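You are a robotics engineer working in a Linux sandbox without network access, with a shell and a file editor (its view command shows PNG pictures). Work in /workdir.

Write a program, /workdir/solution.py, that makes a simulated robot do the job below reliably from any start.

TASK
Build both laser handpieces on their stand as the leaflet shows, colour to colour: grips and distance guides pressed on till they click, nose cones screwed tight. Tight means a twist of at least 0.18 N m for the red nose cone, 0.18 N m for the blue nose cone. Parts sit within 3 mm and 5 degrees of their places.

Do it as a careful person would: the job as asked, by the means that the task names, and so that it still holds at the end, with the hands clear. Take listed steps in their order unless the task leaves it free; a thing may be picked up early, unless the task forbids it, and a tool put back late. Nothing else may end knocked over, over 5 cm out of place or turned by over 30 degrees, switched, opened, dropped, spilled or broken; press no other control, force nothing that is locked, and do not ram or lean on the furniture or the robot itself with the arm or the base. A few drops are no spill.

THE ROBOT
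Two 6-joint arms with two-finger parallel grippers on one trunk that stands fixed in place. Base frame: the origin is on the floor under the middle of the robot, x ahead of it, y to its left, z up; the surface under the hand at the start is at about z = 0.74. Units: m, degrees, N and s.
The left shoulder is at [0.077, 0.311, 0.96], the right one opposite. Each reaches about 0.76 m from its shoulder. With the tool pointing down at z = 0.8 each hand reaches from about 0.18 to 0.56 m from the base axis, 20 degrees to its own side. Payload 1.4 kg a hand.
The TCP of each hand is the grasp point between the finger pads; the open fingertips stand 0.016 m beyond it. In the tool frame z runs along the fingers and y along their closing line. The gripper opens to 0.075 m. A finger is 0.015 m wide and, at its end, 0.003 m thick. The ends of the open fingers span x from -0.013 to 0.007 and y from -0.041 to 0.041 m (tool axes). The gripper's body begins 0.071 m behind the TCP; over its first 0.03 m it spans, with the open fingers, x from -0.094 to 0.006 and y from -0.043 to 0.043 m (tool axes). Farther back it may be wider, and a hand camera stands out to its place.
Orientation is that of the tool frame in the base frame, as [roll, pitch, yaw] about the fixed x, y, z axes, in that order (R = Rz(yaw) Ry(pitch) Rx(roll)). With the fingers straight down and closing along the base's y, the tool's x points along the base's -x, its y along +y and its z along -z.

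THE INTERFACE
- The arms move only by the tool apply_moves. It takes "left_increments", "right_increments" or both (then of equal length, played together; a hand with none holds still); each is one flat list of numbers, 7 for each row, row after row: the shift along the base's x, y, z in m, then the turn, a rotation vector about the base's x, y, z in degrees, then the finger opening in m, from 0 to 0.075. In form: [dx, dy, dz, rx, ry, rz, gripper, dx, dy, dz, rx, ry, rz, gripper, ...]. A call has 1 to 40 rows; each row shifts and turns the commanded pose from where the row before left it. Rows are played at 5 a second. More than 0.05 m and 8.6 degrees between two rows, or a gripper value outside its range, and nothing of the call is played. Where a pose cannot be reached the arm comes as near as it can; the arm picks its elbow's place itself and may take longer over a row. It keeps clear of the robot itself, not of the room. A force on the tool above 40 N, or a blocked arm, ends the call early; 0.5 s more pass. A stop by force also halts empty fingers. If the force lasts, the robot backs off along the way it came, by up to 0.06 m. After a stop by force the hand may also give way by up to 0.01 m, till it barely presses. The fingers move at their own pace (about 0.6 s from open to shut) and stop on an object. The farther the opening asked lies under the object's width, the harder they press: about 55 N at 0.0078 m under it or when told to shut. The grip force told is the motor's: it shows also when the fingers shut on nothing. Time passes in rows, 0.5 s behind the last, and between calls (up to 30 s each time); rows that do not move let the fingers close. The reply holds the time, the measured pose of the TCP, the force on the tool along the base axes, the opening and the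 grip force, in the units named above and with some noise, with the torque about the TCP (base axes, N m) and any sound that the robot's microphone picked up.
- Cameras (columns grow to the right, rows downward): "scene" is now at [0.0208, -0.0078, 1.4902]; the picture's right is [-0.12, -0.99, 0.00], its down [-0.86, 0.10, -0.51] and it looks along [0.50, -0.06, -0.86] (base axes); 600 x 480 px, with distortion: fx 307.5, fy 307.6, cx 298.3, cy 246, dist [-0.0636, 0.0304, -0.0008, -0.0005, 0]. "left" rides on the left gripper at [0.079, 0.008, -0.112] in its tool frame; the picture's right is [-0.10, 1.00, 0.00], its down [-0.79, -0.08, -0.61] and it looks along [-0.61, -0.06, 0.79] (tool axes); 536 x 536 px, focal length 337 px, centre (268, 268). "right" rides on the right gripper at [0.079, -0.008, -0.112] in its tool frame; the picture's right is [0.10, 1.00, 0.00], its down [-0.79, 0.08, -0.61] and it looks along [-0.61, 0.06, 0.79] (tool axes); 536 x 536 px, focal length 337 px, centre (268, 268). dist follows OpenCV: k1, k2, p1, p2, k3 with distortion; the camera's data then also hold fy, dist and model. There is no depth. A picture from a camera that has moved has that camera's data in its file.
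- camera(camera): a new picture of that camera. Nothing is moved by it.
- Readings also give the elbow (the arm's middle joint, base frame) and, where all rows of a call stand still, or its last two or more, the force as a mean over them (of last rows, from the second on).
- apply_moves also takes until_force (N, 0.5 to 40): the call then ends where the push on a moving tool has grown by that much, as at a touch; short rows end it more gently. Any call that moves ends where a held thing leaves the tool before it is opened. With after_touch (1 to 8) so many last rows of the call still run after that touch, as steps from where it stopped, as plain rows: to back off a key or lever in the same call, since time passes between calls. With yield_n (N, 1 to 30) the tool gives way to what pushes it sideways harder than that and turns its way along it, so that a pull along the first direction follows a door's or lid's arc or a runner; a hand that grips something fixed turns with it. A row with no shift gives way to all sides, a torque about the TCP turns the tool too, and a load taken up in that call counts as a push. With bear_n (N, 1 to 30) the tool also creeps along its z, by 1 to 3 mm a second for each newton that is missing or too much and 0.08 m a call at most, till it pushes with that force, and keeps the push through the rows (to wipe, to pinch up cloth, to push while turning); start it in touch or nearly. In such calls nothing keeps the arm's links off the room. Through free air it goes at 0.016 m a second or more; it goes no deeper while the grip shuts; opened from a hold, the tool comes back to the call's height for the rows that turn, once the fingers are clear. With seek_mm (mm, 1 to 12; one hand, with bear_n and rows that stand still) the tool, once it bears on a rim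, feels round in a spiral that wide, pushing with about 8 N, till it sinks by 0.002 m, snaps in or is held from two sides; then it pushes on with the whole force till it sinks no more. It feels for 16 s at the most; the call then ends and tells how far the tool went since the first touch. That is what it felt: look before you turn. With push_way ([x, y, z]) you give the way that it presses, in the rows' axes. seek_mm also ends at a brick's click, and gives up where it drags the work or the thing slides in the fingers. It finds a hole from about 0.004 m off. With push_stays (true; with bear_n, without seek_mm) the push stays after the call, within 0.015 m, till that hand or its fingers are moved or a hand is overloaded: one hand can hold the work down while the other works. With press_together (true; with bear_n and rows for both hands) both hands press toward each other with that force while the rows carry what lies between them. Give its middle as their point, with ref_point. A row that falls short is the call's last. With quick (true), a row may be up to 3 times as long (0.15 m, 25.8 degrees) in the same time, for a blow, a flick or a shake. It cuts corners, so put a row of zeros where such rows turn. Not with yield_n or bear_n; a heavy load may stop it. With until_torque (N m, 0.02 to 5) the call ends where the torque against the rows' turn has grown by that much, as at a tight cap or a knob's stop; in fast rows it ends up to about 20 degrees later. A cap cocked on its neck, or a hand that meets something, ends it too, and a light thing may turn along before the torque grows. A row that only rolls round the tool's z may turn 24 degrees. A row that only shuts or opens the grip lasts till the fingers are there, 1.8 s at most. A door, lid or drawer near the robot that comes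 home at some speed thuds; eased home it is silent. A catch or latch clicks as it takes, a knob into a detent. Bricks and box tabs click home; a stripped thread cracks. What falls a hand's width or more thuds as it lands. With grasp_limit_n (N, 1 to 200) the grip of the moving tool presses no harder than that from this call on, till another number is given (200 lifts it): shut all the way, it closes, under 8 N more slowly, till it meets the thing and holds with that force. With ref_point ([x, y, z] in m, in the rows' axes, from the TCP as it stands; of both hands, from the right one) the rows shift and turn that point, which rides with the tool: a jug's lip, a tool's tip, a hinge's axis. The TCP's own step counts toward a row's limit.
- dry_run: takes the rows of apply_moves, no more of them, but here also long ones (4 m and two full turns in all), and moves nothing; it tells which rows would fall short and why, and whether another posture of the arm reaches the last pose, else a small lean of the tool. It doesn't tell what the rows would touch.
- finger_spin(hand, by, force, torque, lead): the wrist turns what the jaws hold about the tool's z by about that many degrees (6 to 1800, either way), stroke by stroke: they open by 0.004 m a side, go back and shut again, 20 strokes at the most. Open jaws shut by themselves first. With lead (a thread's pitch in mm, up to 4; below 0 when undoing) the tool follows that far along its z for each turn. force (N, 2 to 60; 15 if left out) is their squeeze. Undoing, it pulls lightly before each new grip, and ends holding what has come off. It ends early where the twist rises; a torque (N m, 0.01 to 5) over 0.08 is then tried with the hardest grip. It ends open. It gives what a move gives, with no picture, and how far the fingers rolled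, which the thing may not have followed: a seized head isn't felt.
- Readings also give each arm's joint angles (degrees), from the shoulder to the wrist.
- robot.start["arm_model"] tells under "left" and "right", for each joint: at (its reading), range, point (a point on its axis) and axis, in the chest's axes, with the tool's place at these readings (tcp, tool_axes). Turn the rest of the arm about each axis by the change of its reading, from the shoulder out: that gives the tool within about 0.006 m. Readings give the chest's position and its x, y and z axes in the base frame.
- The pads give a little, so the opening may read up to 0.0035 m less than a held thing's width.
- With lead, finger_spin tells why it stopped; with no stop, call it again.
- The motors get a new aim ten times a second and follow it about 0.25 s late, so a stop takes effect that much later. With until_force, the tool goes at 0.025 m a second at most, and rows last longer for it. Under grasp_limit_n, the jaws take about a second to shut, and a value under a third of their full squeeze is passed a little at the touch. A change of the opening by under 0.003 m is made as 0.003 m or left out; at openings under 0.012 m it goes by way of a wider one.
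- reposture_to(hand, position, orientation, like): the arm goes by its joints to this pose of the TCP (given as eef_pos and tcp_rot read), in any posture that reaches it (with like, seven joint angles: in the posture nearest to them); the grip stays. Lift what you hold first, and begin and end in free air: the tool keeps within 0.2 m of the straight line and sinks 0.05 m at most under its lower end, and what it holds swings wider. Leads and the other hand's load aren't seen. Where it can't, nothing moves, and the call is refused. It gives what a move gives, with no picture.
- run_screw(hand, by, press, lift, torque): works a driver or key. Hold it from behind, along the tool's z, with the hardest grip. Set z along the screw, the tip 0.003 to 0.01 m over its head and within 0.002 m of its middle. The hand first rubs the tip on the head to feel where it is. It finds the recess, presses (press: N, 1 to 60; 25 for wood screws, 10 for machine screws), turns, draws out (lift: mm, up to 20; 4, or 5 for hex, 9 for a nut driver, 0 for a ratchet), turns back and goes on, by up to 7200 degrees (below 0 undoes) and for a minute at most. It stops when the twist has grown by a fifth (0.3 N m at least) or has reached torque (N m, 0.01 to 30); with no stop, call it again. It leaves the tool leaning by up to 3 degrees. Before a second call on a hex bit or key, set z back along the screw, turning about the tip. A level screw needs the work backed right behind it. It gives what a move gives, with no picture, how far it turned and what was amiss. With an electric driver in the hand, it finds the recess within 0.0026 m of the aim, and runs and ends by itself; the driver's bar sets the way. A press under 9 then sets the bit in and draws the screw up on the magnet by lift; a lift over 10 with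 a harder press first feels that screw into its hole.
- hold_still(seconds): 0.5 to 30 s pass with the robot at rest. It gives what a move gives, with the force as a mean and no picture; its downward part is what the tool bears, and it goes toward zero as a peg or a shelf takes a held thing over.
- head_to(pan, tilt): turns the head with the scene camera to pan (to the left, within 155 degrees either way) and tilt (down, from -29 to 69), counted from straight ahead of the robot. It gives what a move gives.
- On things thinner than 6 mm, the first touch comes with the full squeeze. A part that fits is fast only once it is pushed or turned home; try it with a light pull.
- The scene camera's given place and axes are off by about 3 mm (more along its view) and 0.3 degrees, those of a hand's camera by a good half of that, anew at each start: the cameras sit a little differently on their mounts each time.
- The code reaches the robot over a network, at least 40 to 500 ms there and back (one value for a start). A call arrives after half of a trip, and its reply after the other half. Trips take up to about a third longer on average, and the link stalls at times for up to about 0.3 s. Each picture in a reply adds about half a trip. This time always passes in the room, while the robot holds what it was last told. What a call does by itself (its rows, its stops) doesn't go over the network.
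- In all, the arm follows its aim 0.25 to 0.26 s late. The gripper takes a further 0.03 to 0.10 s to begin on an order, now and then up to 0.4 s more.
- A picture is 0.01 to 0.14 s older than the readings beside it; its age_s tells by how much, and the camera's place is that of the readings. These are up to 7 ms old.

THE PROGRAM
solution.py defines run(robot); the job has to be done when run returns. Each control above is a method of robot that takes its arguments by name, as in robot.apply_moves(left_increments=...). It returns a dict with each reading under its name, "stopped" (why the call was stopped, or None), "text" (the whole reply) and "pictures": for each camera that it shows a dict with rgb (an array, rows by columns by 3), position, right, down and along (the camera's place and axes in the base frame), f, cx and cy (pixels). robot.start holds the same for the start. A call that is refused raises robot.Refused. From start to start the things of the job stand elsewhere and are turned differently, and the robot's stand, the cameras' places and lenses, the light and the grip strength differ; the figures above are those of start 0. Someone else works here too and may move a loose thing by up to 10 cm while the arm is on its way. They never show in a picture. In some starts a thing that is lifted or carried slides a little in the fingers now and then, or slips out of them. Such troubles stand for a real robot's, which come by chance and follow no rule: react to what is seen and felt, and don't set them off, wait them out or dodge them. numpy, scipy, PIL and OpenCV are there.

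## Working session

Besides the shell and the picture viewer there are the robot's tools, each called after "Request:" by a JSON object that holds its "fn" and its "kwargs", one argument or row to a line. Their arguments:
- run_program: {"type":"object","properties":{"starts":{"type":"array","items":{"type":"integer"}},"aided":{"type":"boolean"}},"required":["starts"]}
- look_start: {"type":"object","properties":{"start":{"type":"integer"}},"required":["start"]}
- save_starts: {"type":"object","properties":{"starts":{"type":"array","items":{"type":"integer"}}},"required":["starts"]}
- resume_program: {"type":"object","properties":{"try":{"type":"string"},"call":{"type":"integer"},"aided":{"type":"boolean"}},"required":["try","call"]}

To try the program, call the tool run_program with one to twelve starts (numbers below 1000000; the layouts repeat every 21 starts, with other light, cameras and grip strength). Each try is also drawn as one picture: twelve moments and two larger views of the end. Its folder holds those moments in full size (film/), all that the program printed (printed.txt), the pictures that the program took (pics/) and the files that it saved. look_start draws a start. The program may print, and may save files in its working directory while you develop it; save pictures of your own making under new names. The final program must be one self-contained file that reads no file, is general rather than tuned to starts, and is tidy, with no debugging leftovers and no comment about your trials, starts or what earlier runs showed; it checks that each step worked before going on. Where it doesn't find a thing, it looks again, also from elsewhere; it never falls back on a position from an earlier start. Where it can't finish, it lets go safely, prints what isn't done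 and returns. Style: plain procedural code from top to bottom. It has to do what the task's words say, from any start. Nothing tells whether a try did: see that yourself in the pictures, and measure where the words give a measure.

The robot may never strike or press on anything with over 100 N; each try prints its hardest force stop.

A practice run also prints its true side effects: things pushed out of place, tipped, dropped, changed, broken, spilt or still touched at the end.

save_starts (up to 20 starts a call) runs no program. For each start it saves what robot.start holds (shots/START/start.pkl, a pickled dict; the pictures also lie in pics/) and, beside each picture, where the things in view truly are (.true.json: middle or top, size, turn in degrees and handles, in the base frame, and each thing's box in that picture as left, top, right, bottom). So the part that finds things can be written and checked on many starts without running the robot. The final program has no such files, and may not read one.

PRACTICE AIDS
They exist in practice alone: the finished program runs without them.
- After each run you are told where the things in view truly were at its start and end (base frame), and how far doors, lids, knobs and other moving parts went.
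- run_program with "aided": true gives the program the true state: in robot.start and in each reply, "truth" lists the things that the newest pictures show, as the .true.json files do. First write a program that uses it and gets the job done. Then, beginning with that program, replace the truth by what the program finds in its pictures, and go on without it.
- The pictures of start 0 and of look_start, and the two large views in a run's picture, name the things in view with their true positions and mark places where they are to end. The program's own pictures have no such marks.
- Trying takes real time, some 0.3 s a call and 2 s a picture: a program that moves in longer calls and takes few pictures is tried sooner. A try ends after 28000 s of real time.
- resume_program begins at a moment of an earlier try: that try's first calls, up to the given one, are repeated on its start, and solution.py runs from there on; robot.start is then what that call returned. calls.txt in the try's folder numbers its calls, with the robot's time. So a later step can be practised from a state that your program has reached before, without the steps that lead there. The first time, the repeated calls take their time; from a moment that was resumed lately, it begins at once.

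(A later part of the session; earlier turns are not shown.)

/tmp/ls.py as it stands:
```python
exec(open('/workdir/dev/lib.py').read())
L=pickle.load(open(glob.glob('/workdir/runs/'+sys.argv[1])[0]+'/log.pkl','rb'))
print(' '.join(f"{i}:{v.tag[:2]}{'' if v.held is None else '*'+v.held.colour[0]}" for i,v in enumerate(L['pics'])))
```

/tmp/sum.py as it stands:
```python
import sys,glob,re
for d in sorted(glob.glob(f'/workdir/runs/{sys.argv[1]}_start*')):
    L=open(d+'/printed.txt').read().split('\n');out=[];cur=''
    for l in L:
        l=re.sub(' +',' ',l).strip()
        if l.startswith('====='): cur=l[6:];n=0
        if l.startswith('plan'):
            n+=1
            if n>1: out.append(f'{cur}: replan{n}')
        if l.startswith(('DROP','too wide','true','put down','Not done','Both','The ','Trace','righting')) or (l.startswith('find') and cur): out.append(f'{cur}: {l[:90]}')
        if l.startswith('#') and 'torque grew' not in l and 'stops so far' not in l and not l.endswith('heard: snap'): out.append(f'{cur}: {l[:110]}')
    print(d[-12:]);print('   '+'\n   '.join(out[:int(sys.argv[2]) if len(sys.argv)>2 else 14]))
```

```bash
cd /workdir && python3 /tmp/sum.py 033 90 | grep -v 'Not done\|replan\|heard: thud' | cut -c1-150
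```

```text
033_start128
   grip red: DROP [532.57 167.61 836.95]
   grip red: put down [301.05 23.23 808.29] [-0.01 0.01 1. ]
   grip red: find grip red [300.49 23.32 741.86] [0. 0. 1.] 0.88 592.22
   grip red: true True [([0.305, 0.025, 0.788], -126.0, 0)]
   focus red: DROP [426.69 -94.08 873.73]
   focus red: find focus red [ 299.69 -131.32 743.53] [0. 0. 1.] 0.99 139.00
   focus red: true True [([0.305, -0.131, 0.753], -75.0, 0)]
   cone blue: DROP [487.42 137.4 866.17]
   cone blue: true False [([0.222, 0.079, 0.759], 105.0, 106)]
   cone blue: true False [([0.222, 0.079, 0.759], 105.0, 106)]
   cone blue: true False [([0.222, 0.079, 0.759], 105.0, 106)]
   cone blue: true False [([0.222, 0.079, 0.759], 105.0, 106)]
   cone blue: true False [([0.222, 0.079, 0.759], 105.0, 106)]
   cone blue: true False [([0.222, 0.079, 0.759], 105.0, 106)]
   cone blue: true False [([0.222, 0.079, 0.759], 105.0, 106)]
   cone blue: true False [([0.222, 0.079, 0.759], 105.0, 106)]
   cone blue: true False [([0.222, 0.079, 0.759], 105.0, 106)]
   cone blue: The blue nose cone can't be found.
033_start129
   grip blue: DROP [486.59 120.08 904.64]
   grip blue: find grip blue [495.93 105.29 756.62] [ 0.98 0.18 -0.01] 0.68 484.65
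   grip blue: true True [([0.548, 0.116, 0.758], -80.0, 90)]
   grip blue: righting 4.12
   grip blue: put down [333.39 -14.83 767.43] [ 0.65 -0.76 0.01]
   grip blue: find grip blue [299.57 26.44 757.53] [ 0.63 -0.77 0.02] 0.77 529.40
   grip blue: true True [([0.335, -0.009, 0.758], -140.0, 90)]
   grip blue: righting 0.03
   grip blue: put down [284.83 21.05 796.12] [0.02 0.03 1. ]
   grip blue: true False [([0.29, 0.023, 0.788], -25.0, 0)]
   grip blue: The blue grip can't be found.
033_start130
   grip red: DROP [546.48 146.61 854.81]
   grip red: put down [300.78 23.39 807.03] [-0.01 0.01 1. ]
   grip red: find grip red [295.28 32.84 757.9 ] [ 0.66 -0.75 0.01] 0.82 566.90
   grip red: true True [([0.328, -0.003, 0.758], -138.0, 90)]
   grip red: righting 0.10
   grip red: #77 stopped in row 5 (right hand): the held thing left the tool; the commanded pose is now the measured one
   grip red: put down [286.09 23.21 797.41] [0.04 0.07 1. ]
   grip red: find grip red [309.42 39.56 759.98] [ 0.64 -0.77 0. ] 0.73 532.79
   grip red: true True [([0.342, 0.004, 0.757], -140.0, 90)]
   grip red: righting 0.32
   grip red: put down [257.84 -18.59 772.03] [-0.57 -0.82 0.09]
   grip red: #109 right hand out of reach, approached as far as the arm can: row 1 (row 1: the arm would meet the robot's b
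   grip red: find grip red [289.99 26.95 757.68] [-0.57 -0.82 0. ] 0.84 566.47
   grip red: true True [([0.262, -0.013, 0.758], 145.0, 90)]
   grip red: righting 0.05
   grip red: #123 left hand out of reach, approached as far as the arm can: row 13 (row 13: the arm would meet the robot's 
   grip red: righting 1.71
   grip red: put down [287.83 -24.76 796.47] [ 0.05 -0.07 1. ]
   grip red: find grip red [288.42 -22.16 739.72] [0. 0. 1.] 0.83 559.24
   grip red: true True [([0.288, -0.022, 0.788], 159.0, 0)]
   grip blue: DROP [559.39 297.95 839.67]
   grip blue: put down [301.43 22.44 804.86] [-0. 0.01 1. ]
   grip blue: find grip blue [300.75 23.72 742.16] [0. 0. 1.] 0.82 550.08
   grip blue: true True [([0.302, 0.025, 0.788], -142.0, 0)]
   cone red: DROP [479.01 297.41 829.67]
   cone red: find cone red [471.88 288.87 746.03] [0. 0. 1.] 0.76 348.48
   cone red: true True [([0.472, 0.29, 0.77], -117.0, 0)]
   tip gold: DROP [ 518.68 -198.76 844.14]
   tip gold: find tip gold [ 533.78 -199.8 745.26] [0. 0. 1.] 0.70 167.45
   tip gold: true True [([0.534, -0.2, 0.752], -87.0, 0), ([0.525, -0.197, 0.827], -84.0, 2)]
   guide blue: DROP [ 571.36 -181.02 800.92]
   guide blue: find guide blue [ 569.76 -169.14 760.58] [ 0.9 -0.44 0.02] 0.64 239.82
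   guide blue: true True [([0.593, -0.18, 0.76], -115.0, 90)]
   guide blue: righting 3.72
   guide blue: put down [311.32 -10.95 772.57] [0.66 0.75 0.01]
   guide blue: find guide blue [328.46 -16.32 756.48] [0.69 0.73 0.01] 0.78 292.03
   guide blue: true True [([0.346, 0.003, 0.756], -43.0, 90)]
   guide blue: righting 0.39
   guide blue: put down [286.76 24. 763.76] [0.15 0.22 0.96]
   guide blue: find guide blue [290.55 16.59 742.58] [0. 0. 1.] 0.61 215.55
   guide blue: true True [([0.292, 0.018, 0.767], -24.0, 0)]
   guide blue: Both handpieces are built.
033_start131
   grip blue: DROP [514.57 280.9 912.61]
   grip blue: find grip blue [687.42 299.28 760.91] [-0.05 -1. 0.01] 0.65 448.24
   grip blue: true True [([0.686, 0.251, 0.758], -3.0, 90)]
   grip blue: righting 4.91
   grip blue: put down [283.89 -20.31 803.03] [ 0.04 -0.07 1. ]
   grip blue: find grip blue [284.57 -21.53 742.81] [0. 0. 1.] 0.68 458.10
   grip blue: true True [([0.285, -0.02, 0.788], 18.0, 0)]
   focus red: DROP [432.63 -53.45 846.49]
   focus red: find focus red [385.05 -26.73 753.6 ] [-0.86 0.51 0.06] 0.80 314.92
   focus red: true True [([0.375, -0.02, 0.751], -123.0, 90)]
   focus red: righting 0.00
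   focus red: put down [347.13 -32.46 763.95] [0.01 0.01 1. ]
   focus red: find focus red [351.84 -28.28 743.61] [0. 0. 1.] 0.93 391.35
   focus red: true True [([0.352, -0.027, 0.753], 164.0, 0)]
   cone blue: find cone blue [552.86 355.26 748.55] [0. 0. 1.] 0.73 333.66
   cone blue: true True [([0.554, 0.356, 0.77], -86.0, 0)]
   cone red: DROP [459.98 340.85 835.58]
   cone red: find cone red [412.6 336.27 768.44] [-0.96 -0.08 -0.25] 0.71 324.84
   cone red: true True [([0.389, 0.335, 0.759], -82.0, 106)]
   cone red: righting 4.04
   cone red: put down [261.71 12.24 774.73] [-0.57 0.82 0.01]
   cone red: find cone red [267.17 11.39 768.09] [-0.6 0.76 -0.27] 0.73 333.46
   cone red: true True [([0.252, 0.032, 0.759], -141.0, 106)]
   cone red: righting 0.44
   cone red: righting 2.13
   cone red: righting 2.13
   cone red: put down [350.35 -29.34 770.04] [0.23 0.21 0.95]
   cone red: find cone red [343.62 -29.65 742.93] [0. 0. 1.] 0.67 305.48
   cone red: true True [([0.344, -0.029, 0.766], 135.0, 0)]
   tip gold: DROP [ 499.25 -143.06 808.14]
   tip gold: find tip gold [ 495. -142.69 747.63] [0. 0. 1.] 0.74 197.27
   tip gold: true True [([0.495, -0.143, 0.752], -85.0, 0), ([0.487, 0.18, 0.906], -60.0, 0)]
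   guide blue: DROP [543.74 -64.45 816.51]
   guide blue: find guide blue [515.39 -75.96 764.18] [-1. -0.04 -0.01] 0.67 237.08
   guide blue: true True [([0.489, -0.077, 0.76], -89.0, 90)]
   guide blue: righting 0.16
   guide blue: put down [226.46 -0.86 764.83] [-0.07 0.13 0.99]
   guide blue: true False [([0.223, 0.006, 0.767], 179.0, 0)]
   guide blue: true False [([0.223, 0.006, 0.767], 179.0, 0)]
   guide blue: find guide blue [222.89 4.52 743.1 ] [0. 0. 1.] 0.47 166.84
   guide blue: true True [([0.223, 0.006, 0.767], 179.0, 0)]
033_start132
   grip blue: DROP [499.53 42.33 913.38]
   grip blue: find grip blue [492.76 92.5 782.86] [-0.15 0.96 -0.22] 0.69 356.65
   grip blue: true True [([0.48, 0.14, 0.769], 169.0, 103)]
   grip blue: righting 5.05
   grip blue: put down [275.26 52.38 772.13] [-0.66 0.75 -0.02]
   grip blue: find grip blue [308.74 22.98 760.76] [-0.67 0.74 0.01] 0.87 585.90
   grip blue: true True [([0.271, 0.059, 0.758], -138.0, 90)]
   grip blue: righting 0.04
   grip blue: #90 right hand out of reach, approached as far as the arm can: row 13 (row 13: the arm would meet the robot's 
   grip blue: righting 1.71
   grip blue: find cone blue [413.3 172.15 747.26] [0. 0. 1.] 0.78 357.63
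   grip blue: true True [([0.408, 0.172, 0.77], -127.0, 0)]
   grip blue: righting 1.88
   grip blue: put down [291.27 28.84 804.75] [0.11 0.14 0.98]
   grip blue: find grip blue [285.51 21.46 743.06] [0. 0. 1.] 0.86 574.76
   grip blue: true True [([0.28, 0.021, 0.788], -137.0, 0)]
   focus red: find focus red [ 463.65 -241.26 749.65] [0. 0. 1.] 0.94 399.00
   focus red: true True [([0.46, -0.241, 0.757], -90.0, 0)]
   focus blue: DROP [ 434.63 -338.99 804.52]
   focus blue: find focus blue [ 435.87 -337.99 749.68] [0. 0. 1.] 0.96 406.78
   focus blue: true True [([0.432, -0.338, 0.757], -89.0, 0)]
   cone blue: DROP [422.5 73.62 865.34]
   cone blue: true False [([0.357, 0.116, 0.767], -114.0, 176)]
   cone blue: true False [([0.357, 0.116, 0.767], -114.0, 176)]
   cone blue: find cone blue [364.21 117.57 747.69] [0. 0. 1.] 0.46 211.58
   cone blue: true True [([0.357, 0.116, 0.767], -114.0, 176)]
   cone blue: true False [([0.355, 0.117, 0.766], -111.0, 180)]
   cone blue: find cone blue [363.78 113.85 747.19] [0. 0. 1.] 0.45 208.24
   cone blue: true True [([0.355, 0.117, 0.766], -111.0, 180)]
   cone blue: true False [([0.355, 0.117, 0.766], -111.0, 180)]
   cone blue: true False [([0.355, 0.117, 0.766], -111.0, 180)]
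   cone blue: true False [([0.355, 0.117, 0.766], -111.0, 180)]
   cone blue: true False [([0.355, 0.117, 0.766], -111.0, 180)]
   cone blue: true False [([0.355, 0.117, 0.766], -111.0, 180)]
   cone blue: true False [([0.355, 0.117, 0.766], -111.0, 180)]
   cone blue: true False [([0.355, 0.117, 0.766], -111.0, 180)]
   cone blue: true False [([0.355, 0.117, 0.766], -111.0, 180)]
   cone blue: true False [([0.355, 0.117, 0.766], -111.0, 180)]
   cone blue: The blue nose cone can't be found.
033_start133
   grip blue: DROP [492.93 100.58 891.19]
   grip blue: find grip blue [465.27 97.46 759.96] [-1. -0.03 0.01] 0.78 436.62
   grip blue: true True [([0.42, 0.102, 0.758], -87.0, 90)]
   grip blue: righting 0.31
   grip blue: put down [259.04 14.83 773.17] [-0.57 0.81 0.1 ]
   grip blue: #110 left hand out of reach, approached as far as the arm can: row 7 (row 7: the arm would meet the robot's bo
   grip blue: #111 left hand out of reach, approached as far as the arm can: row 1 (row 1: the arm would meet the robot's bo
   grip blue: #112 left hand out of reach, approached as far as the arm can: row 1 (row 1: the arm would meet the robot's bo
   grip blue: #113 left hand out of reach, approached as far as the arm can: row 1 (row 1: the arm would meet the robot's bo
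   grip blue: #114 left hand out of reach, approached as far as the arm can: row 1 (row 1: the arm would meet the robot's bo
   grip blue: true False [([0.267, 0.014, 0.758], -145.0, 90)]
   grip blue: #115 left hand out of reach, approached as far as the arm can: row 1 (row 1: the arm would meet the robot's bo
   grip blue: find grip blue [290.88 -30.41 760.17] [-0.57 0.82 0.01] 0.83 558.76
   grip blue: true True [([0.267, 0.014, 0.758], -145.0, 90)]
   grip blue: righting 0.04
   grip blue: #129 right hand out of reach, approached as far as the arm can: row 13 (row 13: the arm would meet the robot's
   grip blue: righting 1.71
   grip blue: #132 right hand out of reach, approached as far as the arm can: row 14 (row 14: the arm would meet the robot's
   grip blue: righting 1.71
   grip blue: put down [288.38 24.15 800.61] [0.07 0.07 0.99]
   grip blue: find grip blue [286.07 22.72 741.9 ] [0. 0. 1.] 0.79 532.36
   grip blue: true True [([0.29, 0.028, 0.788], 111.0, 0)]
   focus blue: DROP [ 478.3 -286.88 807.03]
   focus blue: find focus blue [ 477.27 -286.67 747.28] [0. 0. 1.] 0.91 386.16
   focus blue: true True [([0.483, -0.281, 0.757], -91.0, 0)]
   focus blue: find focus blue [ 487.45 -198.91 747.83] [0. 0. 1.] 0.90 379.02
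   focus blue: true True [([0.493, -0.193, 0.757], -84.0, 0)]
   cone blue: DROP [458.57 152.12 824.7 ]
   cone blue: true False [([0.252, 0.167, 0.759], 42.0, 106)]
   cone blue: true False [([0.252, 0.167, 0.759], 42.0, 106)]
   cone blue: true False [([0.252, 0.167, 0.759], 42.0, 106)]
   cone blue: find cone blue [723.72 -26.12 773.77] [ 0.59 0.7 -0.39] 0.62 118.61
   cone blue: true True [([0.252, 0.167, 0.759], 42.0, 106)]
   cone blue: righting 9.47
   cone blue: true False [([0.252, 0.167, 0.759], 42.0, 106)]
   cone blue: true False [([0.252, 0.167, 0.759], 42.0, 106)]
   cone blue: true False [([0.252, 0.167, 0.759], 42.0, 106)]
   cone blue: The blue nose cone can't be found.
```

```bash
cd /workdir && python3 /tmp/ls.py 033_start129; python3 /tmp/ls.py 033_start130 | cut -c1-420; sed 's/  */ /g' runs/033_start130/printed.txt | awk '/DROP/{f=1} f' | cut -c1-170 | head -36
```

```text
0: 1: 2: 3: 4: 5: 6: 7: 8: 9: 10: 11: 12: 13: 14:gr 15:gr 16:gr 17:gr*b 18:gr 19:gr 20:gr 21:gr 22:gr 23:gr 24:gr 25:gr 26:gr*b 27:gr 28:gr 29:gr 30:gr 31:gr 32:gr 33:gr 34:gr*b
0: 1: 2: 3: 4: 5: 6: 7: 8: 9: 10: 11: 12: 13: 14:gr 15:gr 16:gr 17:gr*r 18:gr 19:gr 20:gr 21:gr 22:gr 23:gr 24:gr 25:gr*r 26:gr 27:gr 28:gr 29:gr 30:gr 31:gr 32:gr 33:gr*r 34:gr 35:gr 36:gr 37:gr 38:gr 39:gr 40:gr 41:gr 42:gr*r 43:gr 44:gr 45:gr 46:gr 47:gr 48:gr 49:gr 50:gr*r 51:gr*r 52:gr 53:gr 54:gr 55:gr*b 56:gr 57:gr 58:gr 59:gr 60:gr 61:gr 62:gr 63:gr*b 64:gr*b 65:fo 66:fo 67:fo 68:fo*r 69:fo*r 70:fo*r 71:fo 72
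DROP [546.48 146.61 854.81]
put down [300.78 23.39 807.03] [-0.01 0.01 1. ]
route 0.05
 press4 e [ 222.5 241.96 -223.32] t [-8.5 0.1] F [ 0.2 -0.2 4.5] w 33.4
 press2 e [ 222.92 241.96 -223. ] t [-8.6 0.1] F [0.4 0. 1.7] w 33.4
route 0.06
route 0.05
route 0.11
route 0.12
route 0.13
find grip red [295.28 32.84 757.9 ] [ 0.66 -0.75 0.01] 0.82 566.90
 true True [([0.328, -0.003, 0.758], -138.0, 90)]
righting 0.10
route 0.15
 there grip red 0.77
route 0.04
loose [-0.42 0.14 -0.01] 0.78 0.77
loose [-0.21 0.28 -0.46] 0.78 0.77
grasp [-0.5 0.46 -0.27]
held [ 0.52 -0.1 0.13] 0.70 0.77 5
 #77 stopped in row 5 (right hand): the held thing left the tool; the commanded pose is now the measured one
put down [286.09 23.21 797.41] [0.04 0.07 1. ]
route 0.06
 press4 e [ 174.95 -220.99 -265.31] t [7.4 0.2] F [-0.8 -0.6 2.2] w 0.0
 press2 e [ 172.43 -221.01 -267.15] t [7.9 0.2] F [ 1. -0.8 1.8] w 0.0
route 0.04
route 0.03
route 0.12
route 0.15
route 0.13
find grip red [309.42 39.56 759.98] [ 0.64 -0.77 0. ] 0.73 532.79
 true True [([0.342, 0.004, 0.757], -140.0, 90)]
righting 0.32
route 0.09
route 0.05
 there grip red 0.77
```

```bash
cd /workdir && wc -l src/*.py && cat src/a_base.py src/b_move.py
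```

```text
  276 src/a_base.py
  119 src/b_move.py
  234 src/c_see.py
   86 src/d_plan.py
  208 src/e_find.py
  434 src/f_work.py
 1357 total
import itertools
from types import SimpleNamespace as Record

import cv2
import numpy as np
from scipy.spatial.transform import Rotation

HANDS = ("left", "right")
COLOURS = ("red", "blue")
SIDE = {"left": 1, "right": -1}
OTHER = {"left": "right", "right": "left"}
UP = np.array([0.0, 0.0, 1.0])
MM = 0.001
OPEN = 0.075
JOINTS = [0, 1, 3, 4, 5, 6]                                # the third reading is a dummy


# ---------------------------------------------------------------- geometry

def unit(v):
    return v / np.linalg.norm(v, axis=-1, keepdims=True)


def turn(vector):
    """Rotation matrix of a rotation vector (radians)."""
    return cv2.Rodrigues(np.asarray(vector, float))[0]


def turn_of(matrix):
    return Rotation.from_matrix(matrix).as_rotvec()


def tool_axes(yaw, pitch):
    """Fingers that close level, head for `yaw` and are raised by `pitch` from straight down (degrees)."""
    return turn(np.radians(yaw) * UP) @ turn([0, -np.radians(pitch), 0]) @ np.diag([-1.0, 1.0, -1.0])


def heading(v):
    return np.degrees(np.arctan2(v[1], v[0]))


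def level(yaw):
    return np.array([np.cos(np.radians(yaw)), np.sin(np.radians(yaw)), 0.0])


# ---------------------------------------------------------------- arm model

PLAY = np.radians([0.15, 0.0, 0.0, 0.0, 0.06, 0.04])       # gear play of the joints that gravity does not load
STICK = np.radians([0.38, 0.55, 0.50, 0.55, 0.45, 0.35])   # how far a motor stays behind its command
SAG = np.radians([0.0, 0.025, 0.07, 0.21, 0.6, 0.0])       # bend per N m of weight
DROOP = np.radians([0.0, 0.52, 0.43, 0.35, 0.0, -0.23])    # bend under the arm's usual weight
STIFFNESS = np.array([80.0, 80.0, 80.0, 20.0, 20.0, 20.0])  # N m per radian between command and motor
LINK_KG = np.array([1.47, 0.98, 0.47, 0.4, 0.7])


def make_arm(start, hand):
    model = start["arm_model"][hand]
    chest = np.array(start["chest position"])
    arm = Record(hand=hand, at=np.radians(model["at"])[JOINTS], range=np.radians(model["range"])[JOINTS],
                 points=np.array(model["point"])[JOINTS] + chest, axes=unit(np.array(model["axis"])[JOINTS]),
                 tcp=np.array(model["tcp"]) + chest,
                 tool=Rotation.from_matrix(np.array(model["tool_axes"]).T).as_matrix(),
                 offset=np.zeros(6), base=np.zeros(6), mount=np.zeros(6),
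                 play=np.zeros(6), way=np.ones(6), grip=OPEN, width=OPEN, held=None)
    arm.range[2] = np.radians([25, 158])                   # a straighter elbow steers badly, a tighter one meets the arm
    arm.q = arm.command = read_joints(arm, start)
    arm.home = np.radians([0, 40, 100, 30, 90, 0])
    position, axes = forward(arm, arm.q)[:2]
    picture = start["pictures"][hand]
    arm.eye = axes.T @ (picture["position"] - position)
    arm.eye_axes = axes.T @ picture_axes(picture)
    return arm


def picture_axes(picture):
    return Rotation.from_matrix(np.array([picture["right"], picture["down"], picture["along"]]).T).as_matrix()


def forward(arm, q):
    """Tool position and axes, Jacobian and joint points at the joint angles q."""
    rotation, shift, points, axes = np.eye(3), np.zeros(3), [], []
    for point, axis, angle in zip(arm.points, arm.axes, q - arm.at):
        points.append(rotation @ point + shift)
        axes.append(rotation @ axis)
        step = turn(axes[-1] * angle)
        rotation, shift = step @ rotation, step @ (shift - points[-1]) + points[-1]
    position, points, axes = rotation @ arm.tcp + shift, np.array(points), np.array(axes)
    return position, rotation @ arm.tool, np.vstack([np.cross(axes, position - points).T, axes.T]), points


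def inverse(arm, position, axes, q):
    """Joint angles near q for a tool pose, and how far they miss it."""
    weight = np.array([1, 1, 1, 0.2, 0.2, 0.2])
    for _ in range(40):
        p, r, jacobian, _ = forward(arm, q)
        miss = weight * np.r_[position - p, turn_of(axes @ r.T)]
        if np.linalg.norm(miss) < 1e-6:
            break
        jacobian = weight[:, None] * jacobian
        step = np.linalg.solve(jacobian.T @ jacobian + 1e-5 * np.eye(6), jacobian.T @ miss)
        q = q + step * min(1, 0.3 / np.abs(step).max())
    return q, np.linalg.norm(miss)


def read_joints(arm, reply):
    """Motor angles from the rounded joint and pose readings together."""
    q = np.radians(reply[arm.hand + "_joint angles"])[JOINTS]
    axes = Rotation.from_euler("xyz", reply[arm.hand + "_tcp_rot"], degrees=True).as_matrix()
    p, r, jacobian, _ = forward(arm, q)
    weight = np.array([10, 10, 10, 1, 1, 1])
    miss = weight * np.r_[reply[arm.hand + "_eef_pos"] - p, turn_of(axes @ r.T)]
    jacobian = weight[:, None] * jacobian
    return q + np.linalg.solve(jacobian.T @ jacobian + np.eye(6), jacobian.T @ miss)


def bend(arm, q):
    """What the links truly stand at beyond the motor angles q: zero offsets and sag."""
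    position, _, jacobian, points = forward(arm, q)
    masses = np.array([(points[1] + points[2]) / 2, (points[2] + points[3]) / 2, (points[3] + points[4]) / 2,
                       points[5], (points[5] + position) / 2])
    torque = [jacobian[3:, j] @ np.cross(LINK_KG[max(j - 1, 0):] @ (masses[max(j - 1, 0):] - points[j]), -9.81 * UP)
              for j in range(6)]
    return arm.offset + DROOP + SAG * (np.array(torque) - [0, 7.4, 5.8, 0.8, 0, 0])


def seat(arm):
    """How the arm's foot truly sits: a rotation and a shift from the model's frame into the room."""
    rotation = turn(arm.base[3:] + np.radians([0, -0.8, 0]))
    return rotation, arm.points[0] - rotation @ arm.points[0] + arm.base[:3] + [3 * MM, 0, 1.5 * MM]


def true_pose(arm, q, play):
    position, axes, jacobian, _ = forward(arm, q + bend(arm, q) + play)
    rotation, shift = seat(arm)
    return rotation @ position + shift, rotation @ axes, jacobian


def tool_pose(arm):
    """Where the tool truly is."""
    return true_pose(arm, arm.q, arm.play)[:2]


def motors_for(arm, position, axes, q=None):
    """Motor angles that truly bring the tool to a pose, and the least room (degrees) left to a joint's end."""
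    rotation, shift = seat(arm)
    q, miss = inverse(arm, rotation.T @ (position - shift), rotation.T @ axes, arm.q if q is None else q)
    q = q - bend(arm, q - arm.offset - DROOP)
    room = np.degrees(np.minimum(q - arm.range[:, 0], arm.range[:, 1] - q) * [1, 1, 0.4, 1, 1, 1]).min()
    return q, (room if miss < 1e-4 else -90.0)


def place_view(arm, view, extra=0.0):
    """Sets the true place and axes of a hand camera's view from the motor angles that it was taken at."""
    view.tool, view.tool_axes, view.jacobian = true_pose(arm, view.q, view.play + extra)
    view.eye = view.tool + view.tool_axes @ (arm.eye + arm.mount[:3])
    view.axes = view.tool_axes @ turn(arm.mount[3:]) @ arm.eye_axes


def make_view(arm, picture):
    view = Record(hand=arm.hand, rgb=picture["rgb"], f=picture["f"], play=arm.play.copy(), grip=arm.width,
                  centre=np.array([picture["cx"], picture["cy"]]) - 0.5)
    axes = picture_axes(picture) @ arm.eye_axes.T
    view.q = inverse(arm, picture["position"] - axes @ arm.eye, axes, arm.q)[0]
    place_view(arm, view)
    return view


def project(view, points):
    local = (points - view.eye) @ view.axes
    return view.centre + view.f * local[..., :2] / np.maximum(local[..., 2:], 0.01)


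def camera_rays(view, pixels):
    pixels = np.asarray(pixels, float)
    return unit(np.concatenate([(pixels - view.centre) / view.f, np.ones(pixels.shape[:-1] + (1,))], -1))


# ---------------------------------------------------------------- calibration

FINGER = [[(7.5, 0, 16), (-3, 0, 16), (7.5, 3, 16), (-3, 3, 16), (8.5, 4, 0), (-40, 0, -26), (10, 0, -26), (10, 12, -26)],
          [(-40, 0, -26), (10, 0, -26), (10, 12, -26), (-62, 0, -43), (13, 0, -62), (13, 24, -56), (13, 24, -66), (-62, 24, -60)],
          [(-62, 0, -43), (-92, 0, -50), (-92, 0, -66), (13, 0, -62), (13, 24, -66), (-92, 24, -60)]]
FINGERTIP = np.array([6.0, 38.6, 12.8]) * MM
BODY = [(x, y, z) for x in (-94, 8) for y in (-43, 43) for z in (-64, -92)]


def hand_mask(view):
    """The pixels that the view's own hand covers."""
    mask = np.zeros(view.rgb.shape[:2], np.uint8)
    pieces = [BODY] + [(np.array(piece) + [0, view.grip / 2 / MM, 0]) * [1, side, 1] for piece in FINGER for side in (1, -1)]
    for piece in pieces:
        pixels = project(view, view.tool + MM * np.array(piece) @ view.tool_axes.T)
        cv2.fillConvexPoly(mask, cv2.convexHull(np.int32(np.round(pixels))), 1)
    return cv2.dilate(mask, np.ones((3, 3), np.uint8)) > 0


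def find_fingertips(views):
    """The rays (camera axes) to the ends of the two open fingers, from their outline against many backgrounds."""
    view, rays = views[0], []
    grey = np.percentile([cv2.cvtColor(v.rgb, cv2.COLOR_RGB2GRAY) for v in views], 80, axis=0).astype(np.float32)
    for side in (1, -1):
        guess = project(view, view.tool + view.tool_axes @ (FINGERTIP * [1, side, 1]))
        grid = guess + np.stack(np.meshgrid(np.arange(-24, 24, 0.2), np.arange(-16, 32, 0.2)), -1)
        patch = cv2.remap(grey, grid.astype(np.float32), None, cv2.INTER_LINEAR)
        dark = np.uint8(patch < 0.6 * np.percentile(patch, 10) + 0.4 * np.percentile(patch, 75))
        _, labels, sizes, _ = cv2.connectedComponentsWithStats(cv2.morphologyEx(dark, cv2.MORPH_OPEN, np.ones((15, 15))))
        finger = grid[labels == 1 + sizes[1:, cv2.CC_STAT_AREA].argmax()]
        rays.append(camera_rays(view, finger[np.argsort(finger[:, 1])[:1500]].mean(0)))
    return np.array(rays)


def match_views(views):
    """Pairs of rays (camera axes) that show the same spot of the room in two views."""
    sift, found = cv2.SIFT_create(1200, contrastThreshold=0.02), []
    for view in views:
        free = cv2.erode(np.uint8(~hand_mask(view)), np.ones((11, 11), np.uint8))
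        spots, marks = sift.detectAndCompute(cv2.cvtColor(view.rgb, cv2.COLOR_RGB2GRAY), free)
        found.append((camera_rays(view, np.reshape([s.pt for s in spots], (-1, 2))),
                      unit(np.sqrt(marks)) if spots else np.zeros((0, 128))))
    pairs = []
    for (i, (rays_i, marks_i)), (j, (rays_j, marks_j)) in itertools.combinations(enumerate(found), 2):
        if min(len(marks_i), len(marks_j)) < 10:
            continue
        distance = np.sqrt(np.maximum(2 - 2 * marks_i @ marks_j.T, 0))
        best, two = distance.argmin(1), np.partition(distance, 1, axis=1)[:, :2]
        good = np.flatnonzero((two[:, 0] < 0.75 * two[:, 1]) & (distance.argmin(0)[best] == np.arange(len(best))))
        if len(good) >= 12:
            pairs += [np.r_[i, j, rays_i[k], rays_j[best[k]]] for k in good[np.argsort(two[good, 0])[:120]]]
    pairs = np.array(pairs).reshape(-1, 8)
    return pairs[:, 0].astype(int), pairs[:, 1].astype(int), pairs[:, 2:5], pairs[:, 5:]


def ray_miss(eye_a, a, eye_b, b):
    """The angles by which pairs of rays miss each other."""
    base = eye_b - eye_a
    return np.sum(base * np.cross(a, b), 1) / np.sqrt(np.sum(np.cross(base, a) ** 2 + np.cross(base, b) ** 2, 1) + 1e-9)


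def calibrate(arms, views):
    """Finds the joints' zero offsets and the seats of arms and cameras at which all views agree."""
    first, second, rays_a, rays_b = match_views(views)
    each = np.r_[np.radians([0.5, 0.35, 0.3, 2.2, 1.6, 1.6]), [2 * MM, 1.2 * MM, 2.5 * MM], np.radians([0.12] * 3),
                 [9 * MM, 2.5 * MM, 1.7 * MM], np.radians([0.12, 0.3, 0.01])]
    spread = np.r_[each, each, np.radians([0.03] * 6 * len(views))]
    x = np.zeros(len(spread))
    normal, pull = np.diag(spread ** -2), np.zeros(len(x))
    for at, arm in zip((6, 24), arms.values()):
        tips = find_fingertips([view for view in views if view.hand == arm.hand]) @ arm.eye_axes.T
        for ray, way in zip(tips, FINGERTIP * [[1, 1, 1], [1, -1, 1]] - arm.eye):
            across = np.cross(ray, np.eye(3))
            slope = np.c_[across, across @ np.cross(way, np.eye(3))] / (0.1 * MM)
            normal[at:at + 6, at:at + 6] += slope.T @ slope
            pull[at:at + 6] += slope.T @ across @ way / (0.1 * MM)
    for tolerance in np.r_[np.geomspace(30, 0.6, 24), [0.6] * 6] / views[0].f:
        chain = np.zeros((len(views), 6, len(x)))
        for k, view in enumerate(views):
            arm, at, own = arms[view.hand], 18 * HANDS.index(view.hand), 36 + 6 * k
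            arm.offset, arm.mount, arm.base = x[at:at + 18].copy().reshape(3, 6)
            place_view(arm, view, x[own:own + 6])
            moved = view.jacobian.copy()
            moved[:3] += np.cross(moved[3:].T, view.eye - view.tool).T
            chain[k, :, at:at + 6] = chain[k, :, own:own + 6] = moved
            chain[k, :3, at + 6:at + 9] = chain[k, 3:, at + 9:at + 12] = view.tool_axes
            chain[k, :, at + 12:at + 18] = np.eye(6)
            chain[k, :3, at + 15:at + 18] = np.cross(np.eye(3), view.eye - arm.points[0]).T
        eyes, axes = np.array([v.eye for v in views]), np.array([v.axes for v in views])
        state = [eyes[first], np.einsum("nij,nj->ni", axes[first], rays_a),
                 eyes[second], np.einsum("nij,nj->ni", axes[second], rays_b)]
        miss, slopes = ray_miss(*state), []
        for slot, nudge in itertools.product(range(4), 1e-6 * np.eye(3)):
            nudged = list(state)
            nudged[slot] = state[slot] + (np.cross(nudge, state[slot]) if slot % 2 else nudge)
            slopes.append((ray_miss(*nudged) - miss) / 1e-6)
        jacobian = np.einsum("kn,nkx->nx", slopes[:6], chain[first]) + np.einsum("kn,nkx->nx", slopes[6:], chain[second])
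        weighted = jacobian.T / (1 + (miss / tolerance) ** 2) ** 2 / tolerance ** 2
        x -= np.linalg.solve(weighted @ jacobian + normal, weighted @ miss + normal @ x - pull)


# ---------------------------------------------------------------- moving

def take_in(job, reply):
    """Keeps the arms' state in step with a reply."""
    job.reply = reply
    job.clicks += any(line.startswith("heard") and ("snap" in line or "click" in line) for line in reply["text"].split("\n"))
    for arm in job.arms.values():
        q = read_joints(arm, reply)
        arm.moved, arm.q = q - arm.q, q
        arm.width = reply[arm.hand + "_grip_width"]
        arm.play = np.clip(arm.play - arm.moved, -PLAY, PLAY)
    return reply


def send(job, arm, commands, pace=0.035, rest=0, **options):
    """Leads the motors' command through the given joint angles, by `pace` metres a row at most."""
    rows, (p0, r0) = [], forward(arm, arm.command)[:2]
    for command in commands:
        p1, r1 = forward(arm, command)[:2]
        shift, spin = p1 - p0, np.degrees(turn_of(r1 @ r0.T))
        count = int(max(np.linalg.norm(shift) / pace, np.linalg.norm(spin) / 7)) + 1
        rows += [np.r_[shift / count, spin / count, arm.grip]] * count
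        p0, r0 = p1, r1
    rows += [np.r_[np.zeros(6), arm.grip]] * rest
    arm.command = commands[-1]
    for first in range(0, len(rows), 40):
        flat = [float(value) for row in rows[first:first + 40] for value in row]
        reply = take_in(job, job.robot.apply_moves(**{arm.hand + "_increments": flat}, **options))
        if reply["stopped"] or "out of reach" in reply["text"]:
            arm.command = arm.q if reply["stopped"] else np.clip(arm.command, arm.q - STICK, arm.q + STICK)
            return False
    return True


def follow(job, arm, way, force=0.0, **options):
    """Takes the motors through the joint angles of `way`, leading them by their friction and by a downward force."""
    commands = []
    for before, q in zip([arm.q] + way, way):
        arm.way = np.where(np.abs(q - before) > np.radians(0.1), np.sign(q - before), arm.way)
        commands.append(q + arm.way * STICK + lead_for(arm, q, -force * UP))
    return send(job, arm, commands, rest=1, **options)


def reach_for(arm, position, axes, q):
    """Motor angles for a pose, with the fingers raised as far as the arm needs. Also gives these axes and the room."""
    for raised in range(0, 41, 4):
        tilted = axes @ turn([0, -np.radians(raised), 0])
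        found, room = motors_for(arm, position, tilted, q)
        if room > 3:
            break
    return found, tilted, room


def between(start, start_axes, end, end_axes, step):
    """Tool poses on the straight way between two, at most `step` metres and 7 degrees apart."""
    swing = turn_of(end_axes @ start_axes.T)
    count = int(max(np.linalg.norm(end - start) / step, np.degrees(np.linalg.norm(swing)) / 6.5)) + 1
    return [(start + share * (end - start), turn(share * swing) @ start_axes) for share in np.arange(1, count + 1) / count]


def move(job, arm, position, axes, step=0.008):
    """One straight move of the tool through free air."""
    way = [arm.q]
    for pose in between(*tool_pose(arm), position, axes, step):
        q, _, room = reach_for(arm, *pose, way[-1])
        way += [q] * bool(room > 0)
    return len(way) > 1 and follow(job, arm, way[1:])


def nudge(job, arm, own, goal, axes, depth=1.0):
    """One small step that brings the point `own` (tool frame) toward `goal`.

    Friction makes a joint that turns back imprecise, so the step prefers joints that keep their way."""
    position, now, jacobian = true_pose(arm, arm.q, arm.play)
    jacobian[:3] += np.cross(jacobian[3:].T, now @ own).T
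    weight = np.array([1, 1, depth, 0.05, 0.05, 0.015])
    miss, jacobian = weight * np.r_[goal - position - now @ own, turn_of(axes @ now.T)], weight[:, None] * jacobian
    options = []
    for free in itertools.product((0, 1), repeat=6):
        part = jacobian * free
        step = np.linalg.solve(part.T @ part + 2e-4 * np.eye(6), part.T @ miss)
        options.append((np.sum((part @ step - miss) ** 2) + MM ** 2 * np.sum(step * arm.way < 0), step))
    step = min(options, key=lambda option: option[0])[1]
    back = step * arm.way < 0
    arm.way = np.where(back, -arm.way, arm.way)
    lead = (arm.command - arm.q) * arm.way
    extra = np.where(back, np.maximum(0.4 * STICK - lead, 0), 0) + (step != 0) * (PLAY + arm.play * arm.way)
    return send(job, arm, [arm.command + 0.85 * step + arm.way * extra], 0.01, rest=1)


def off_goal(arm, own, goal):
    position, axes = tool_pose(arm)
    return position + axes @ own - goal


def settle(job, arm, own, goal, axes, within):
    """Nudges till the point `own` stands at the goal. Tells whether it does."""
    for _ in range(8):
        if np.linalg.norm(off_goal(arm, own, goal)) < within:
            return True
        nudge(job, arm, own, goal, axes)
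    return np.linalg.norm(off_goal(arm, own, goal)) < 2 * within


def lead_for(arm, q, force):
    """How far the command has to lead the soft joints so that the fingertips push with a force."""
    _, axes, jacobian, _ = forward(arm, q)
    return (jacobian[:3].T + np.cross(jacobian[3:].T, axes @ PAD)) @ force / STIFFNESS


def set_grip(job, arm, opening, **options):
    arm.grip = opening
    return send(job, arm, [arm.command], rest=1, **options)


def look(job, arm):
    return prepare(make_view(arm, job.robot.camera(camera=arm.hand)["pictures"][arm.hand]))
```

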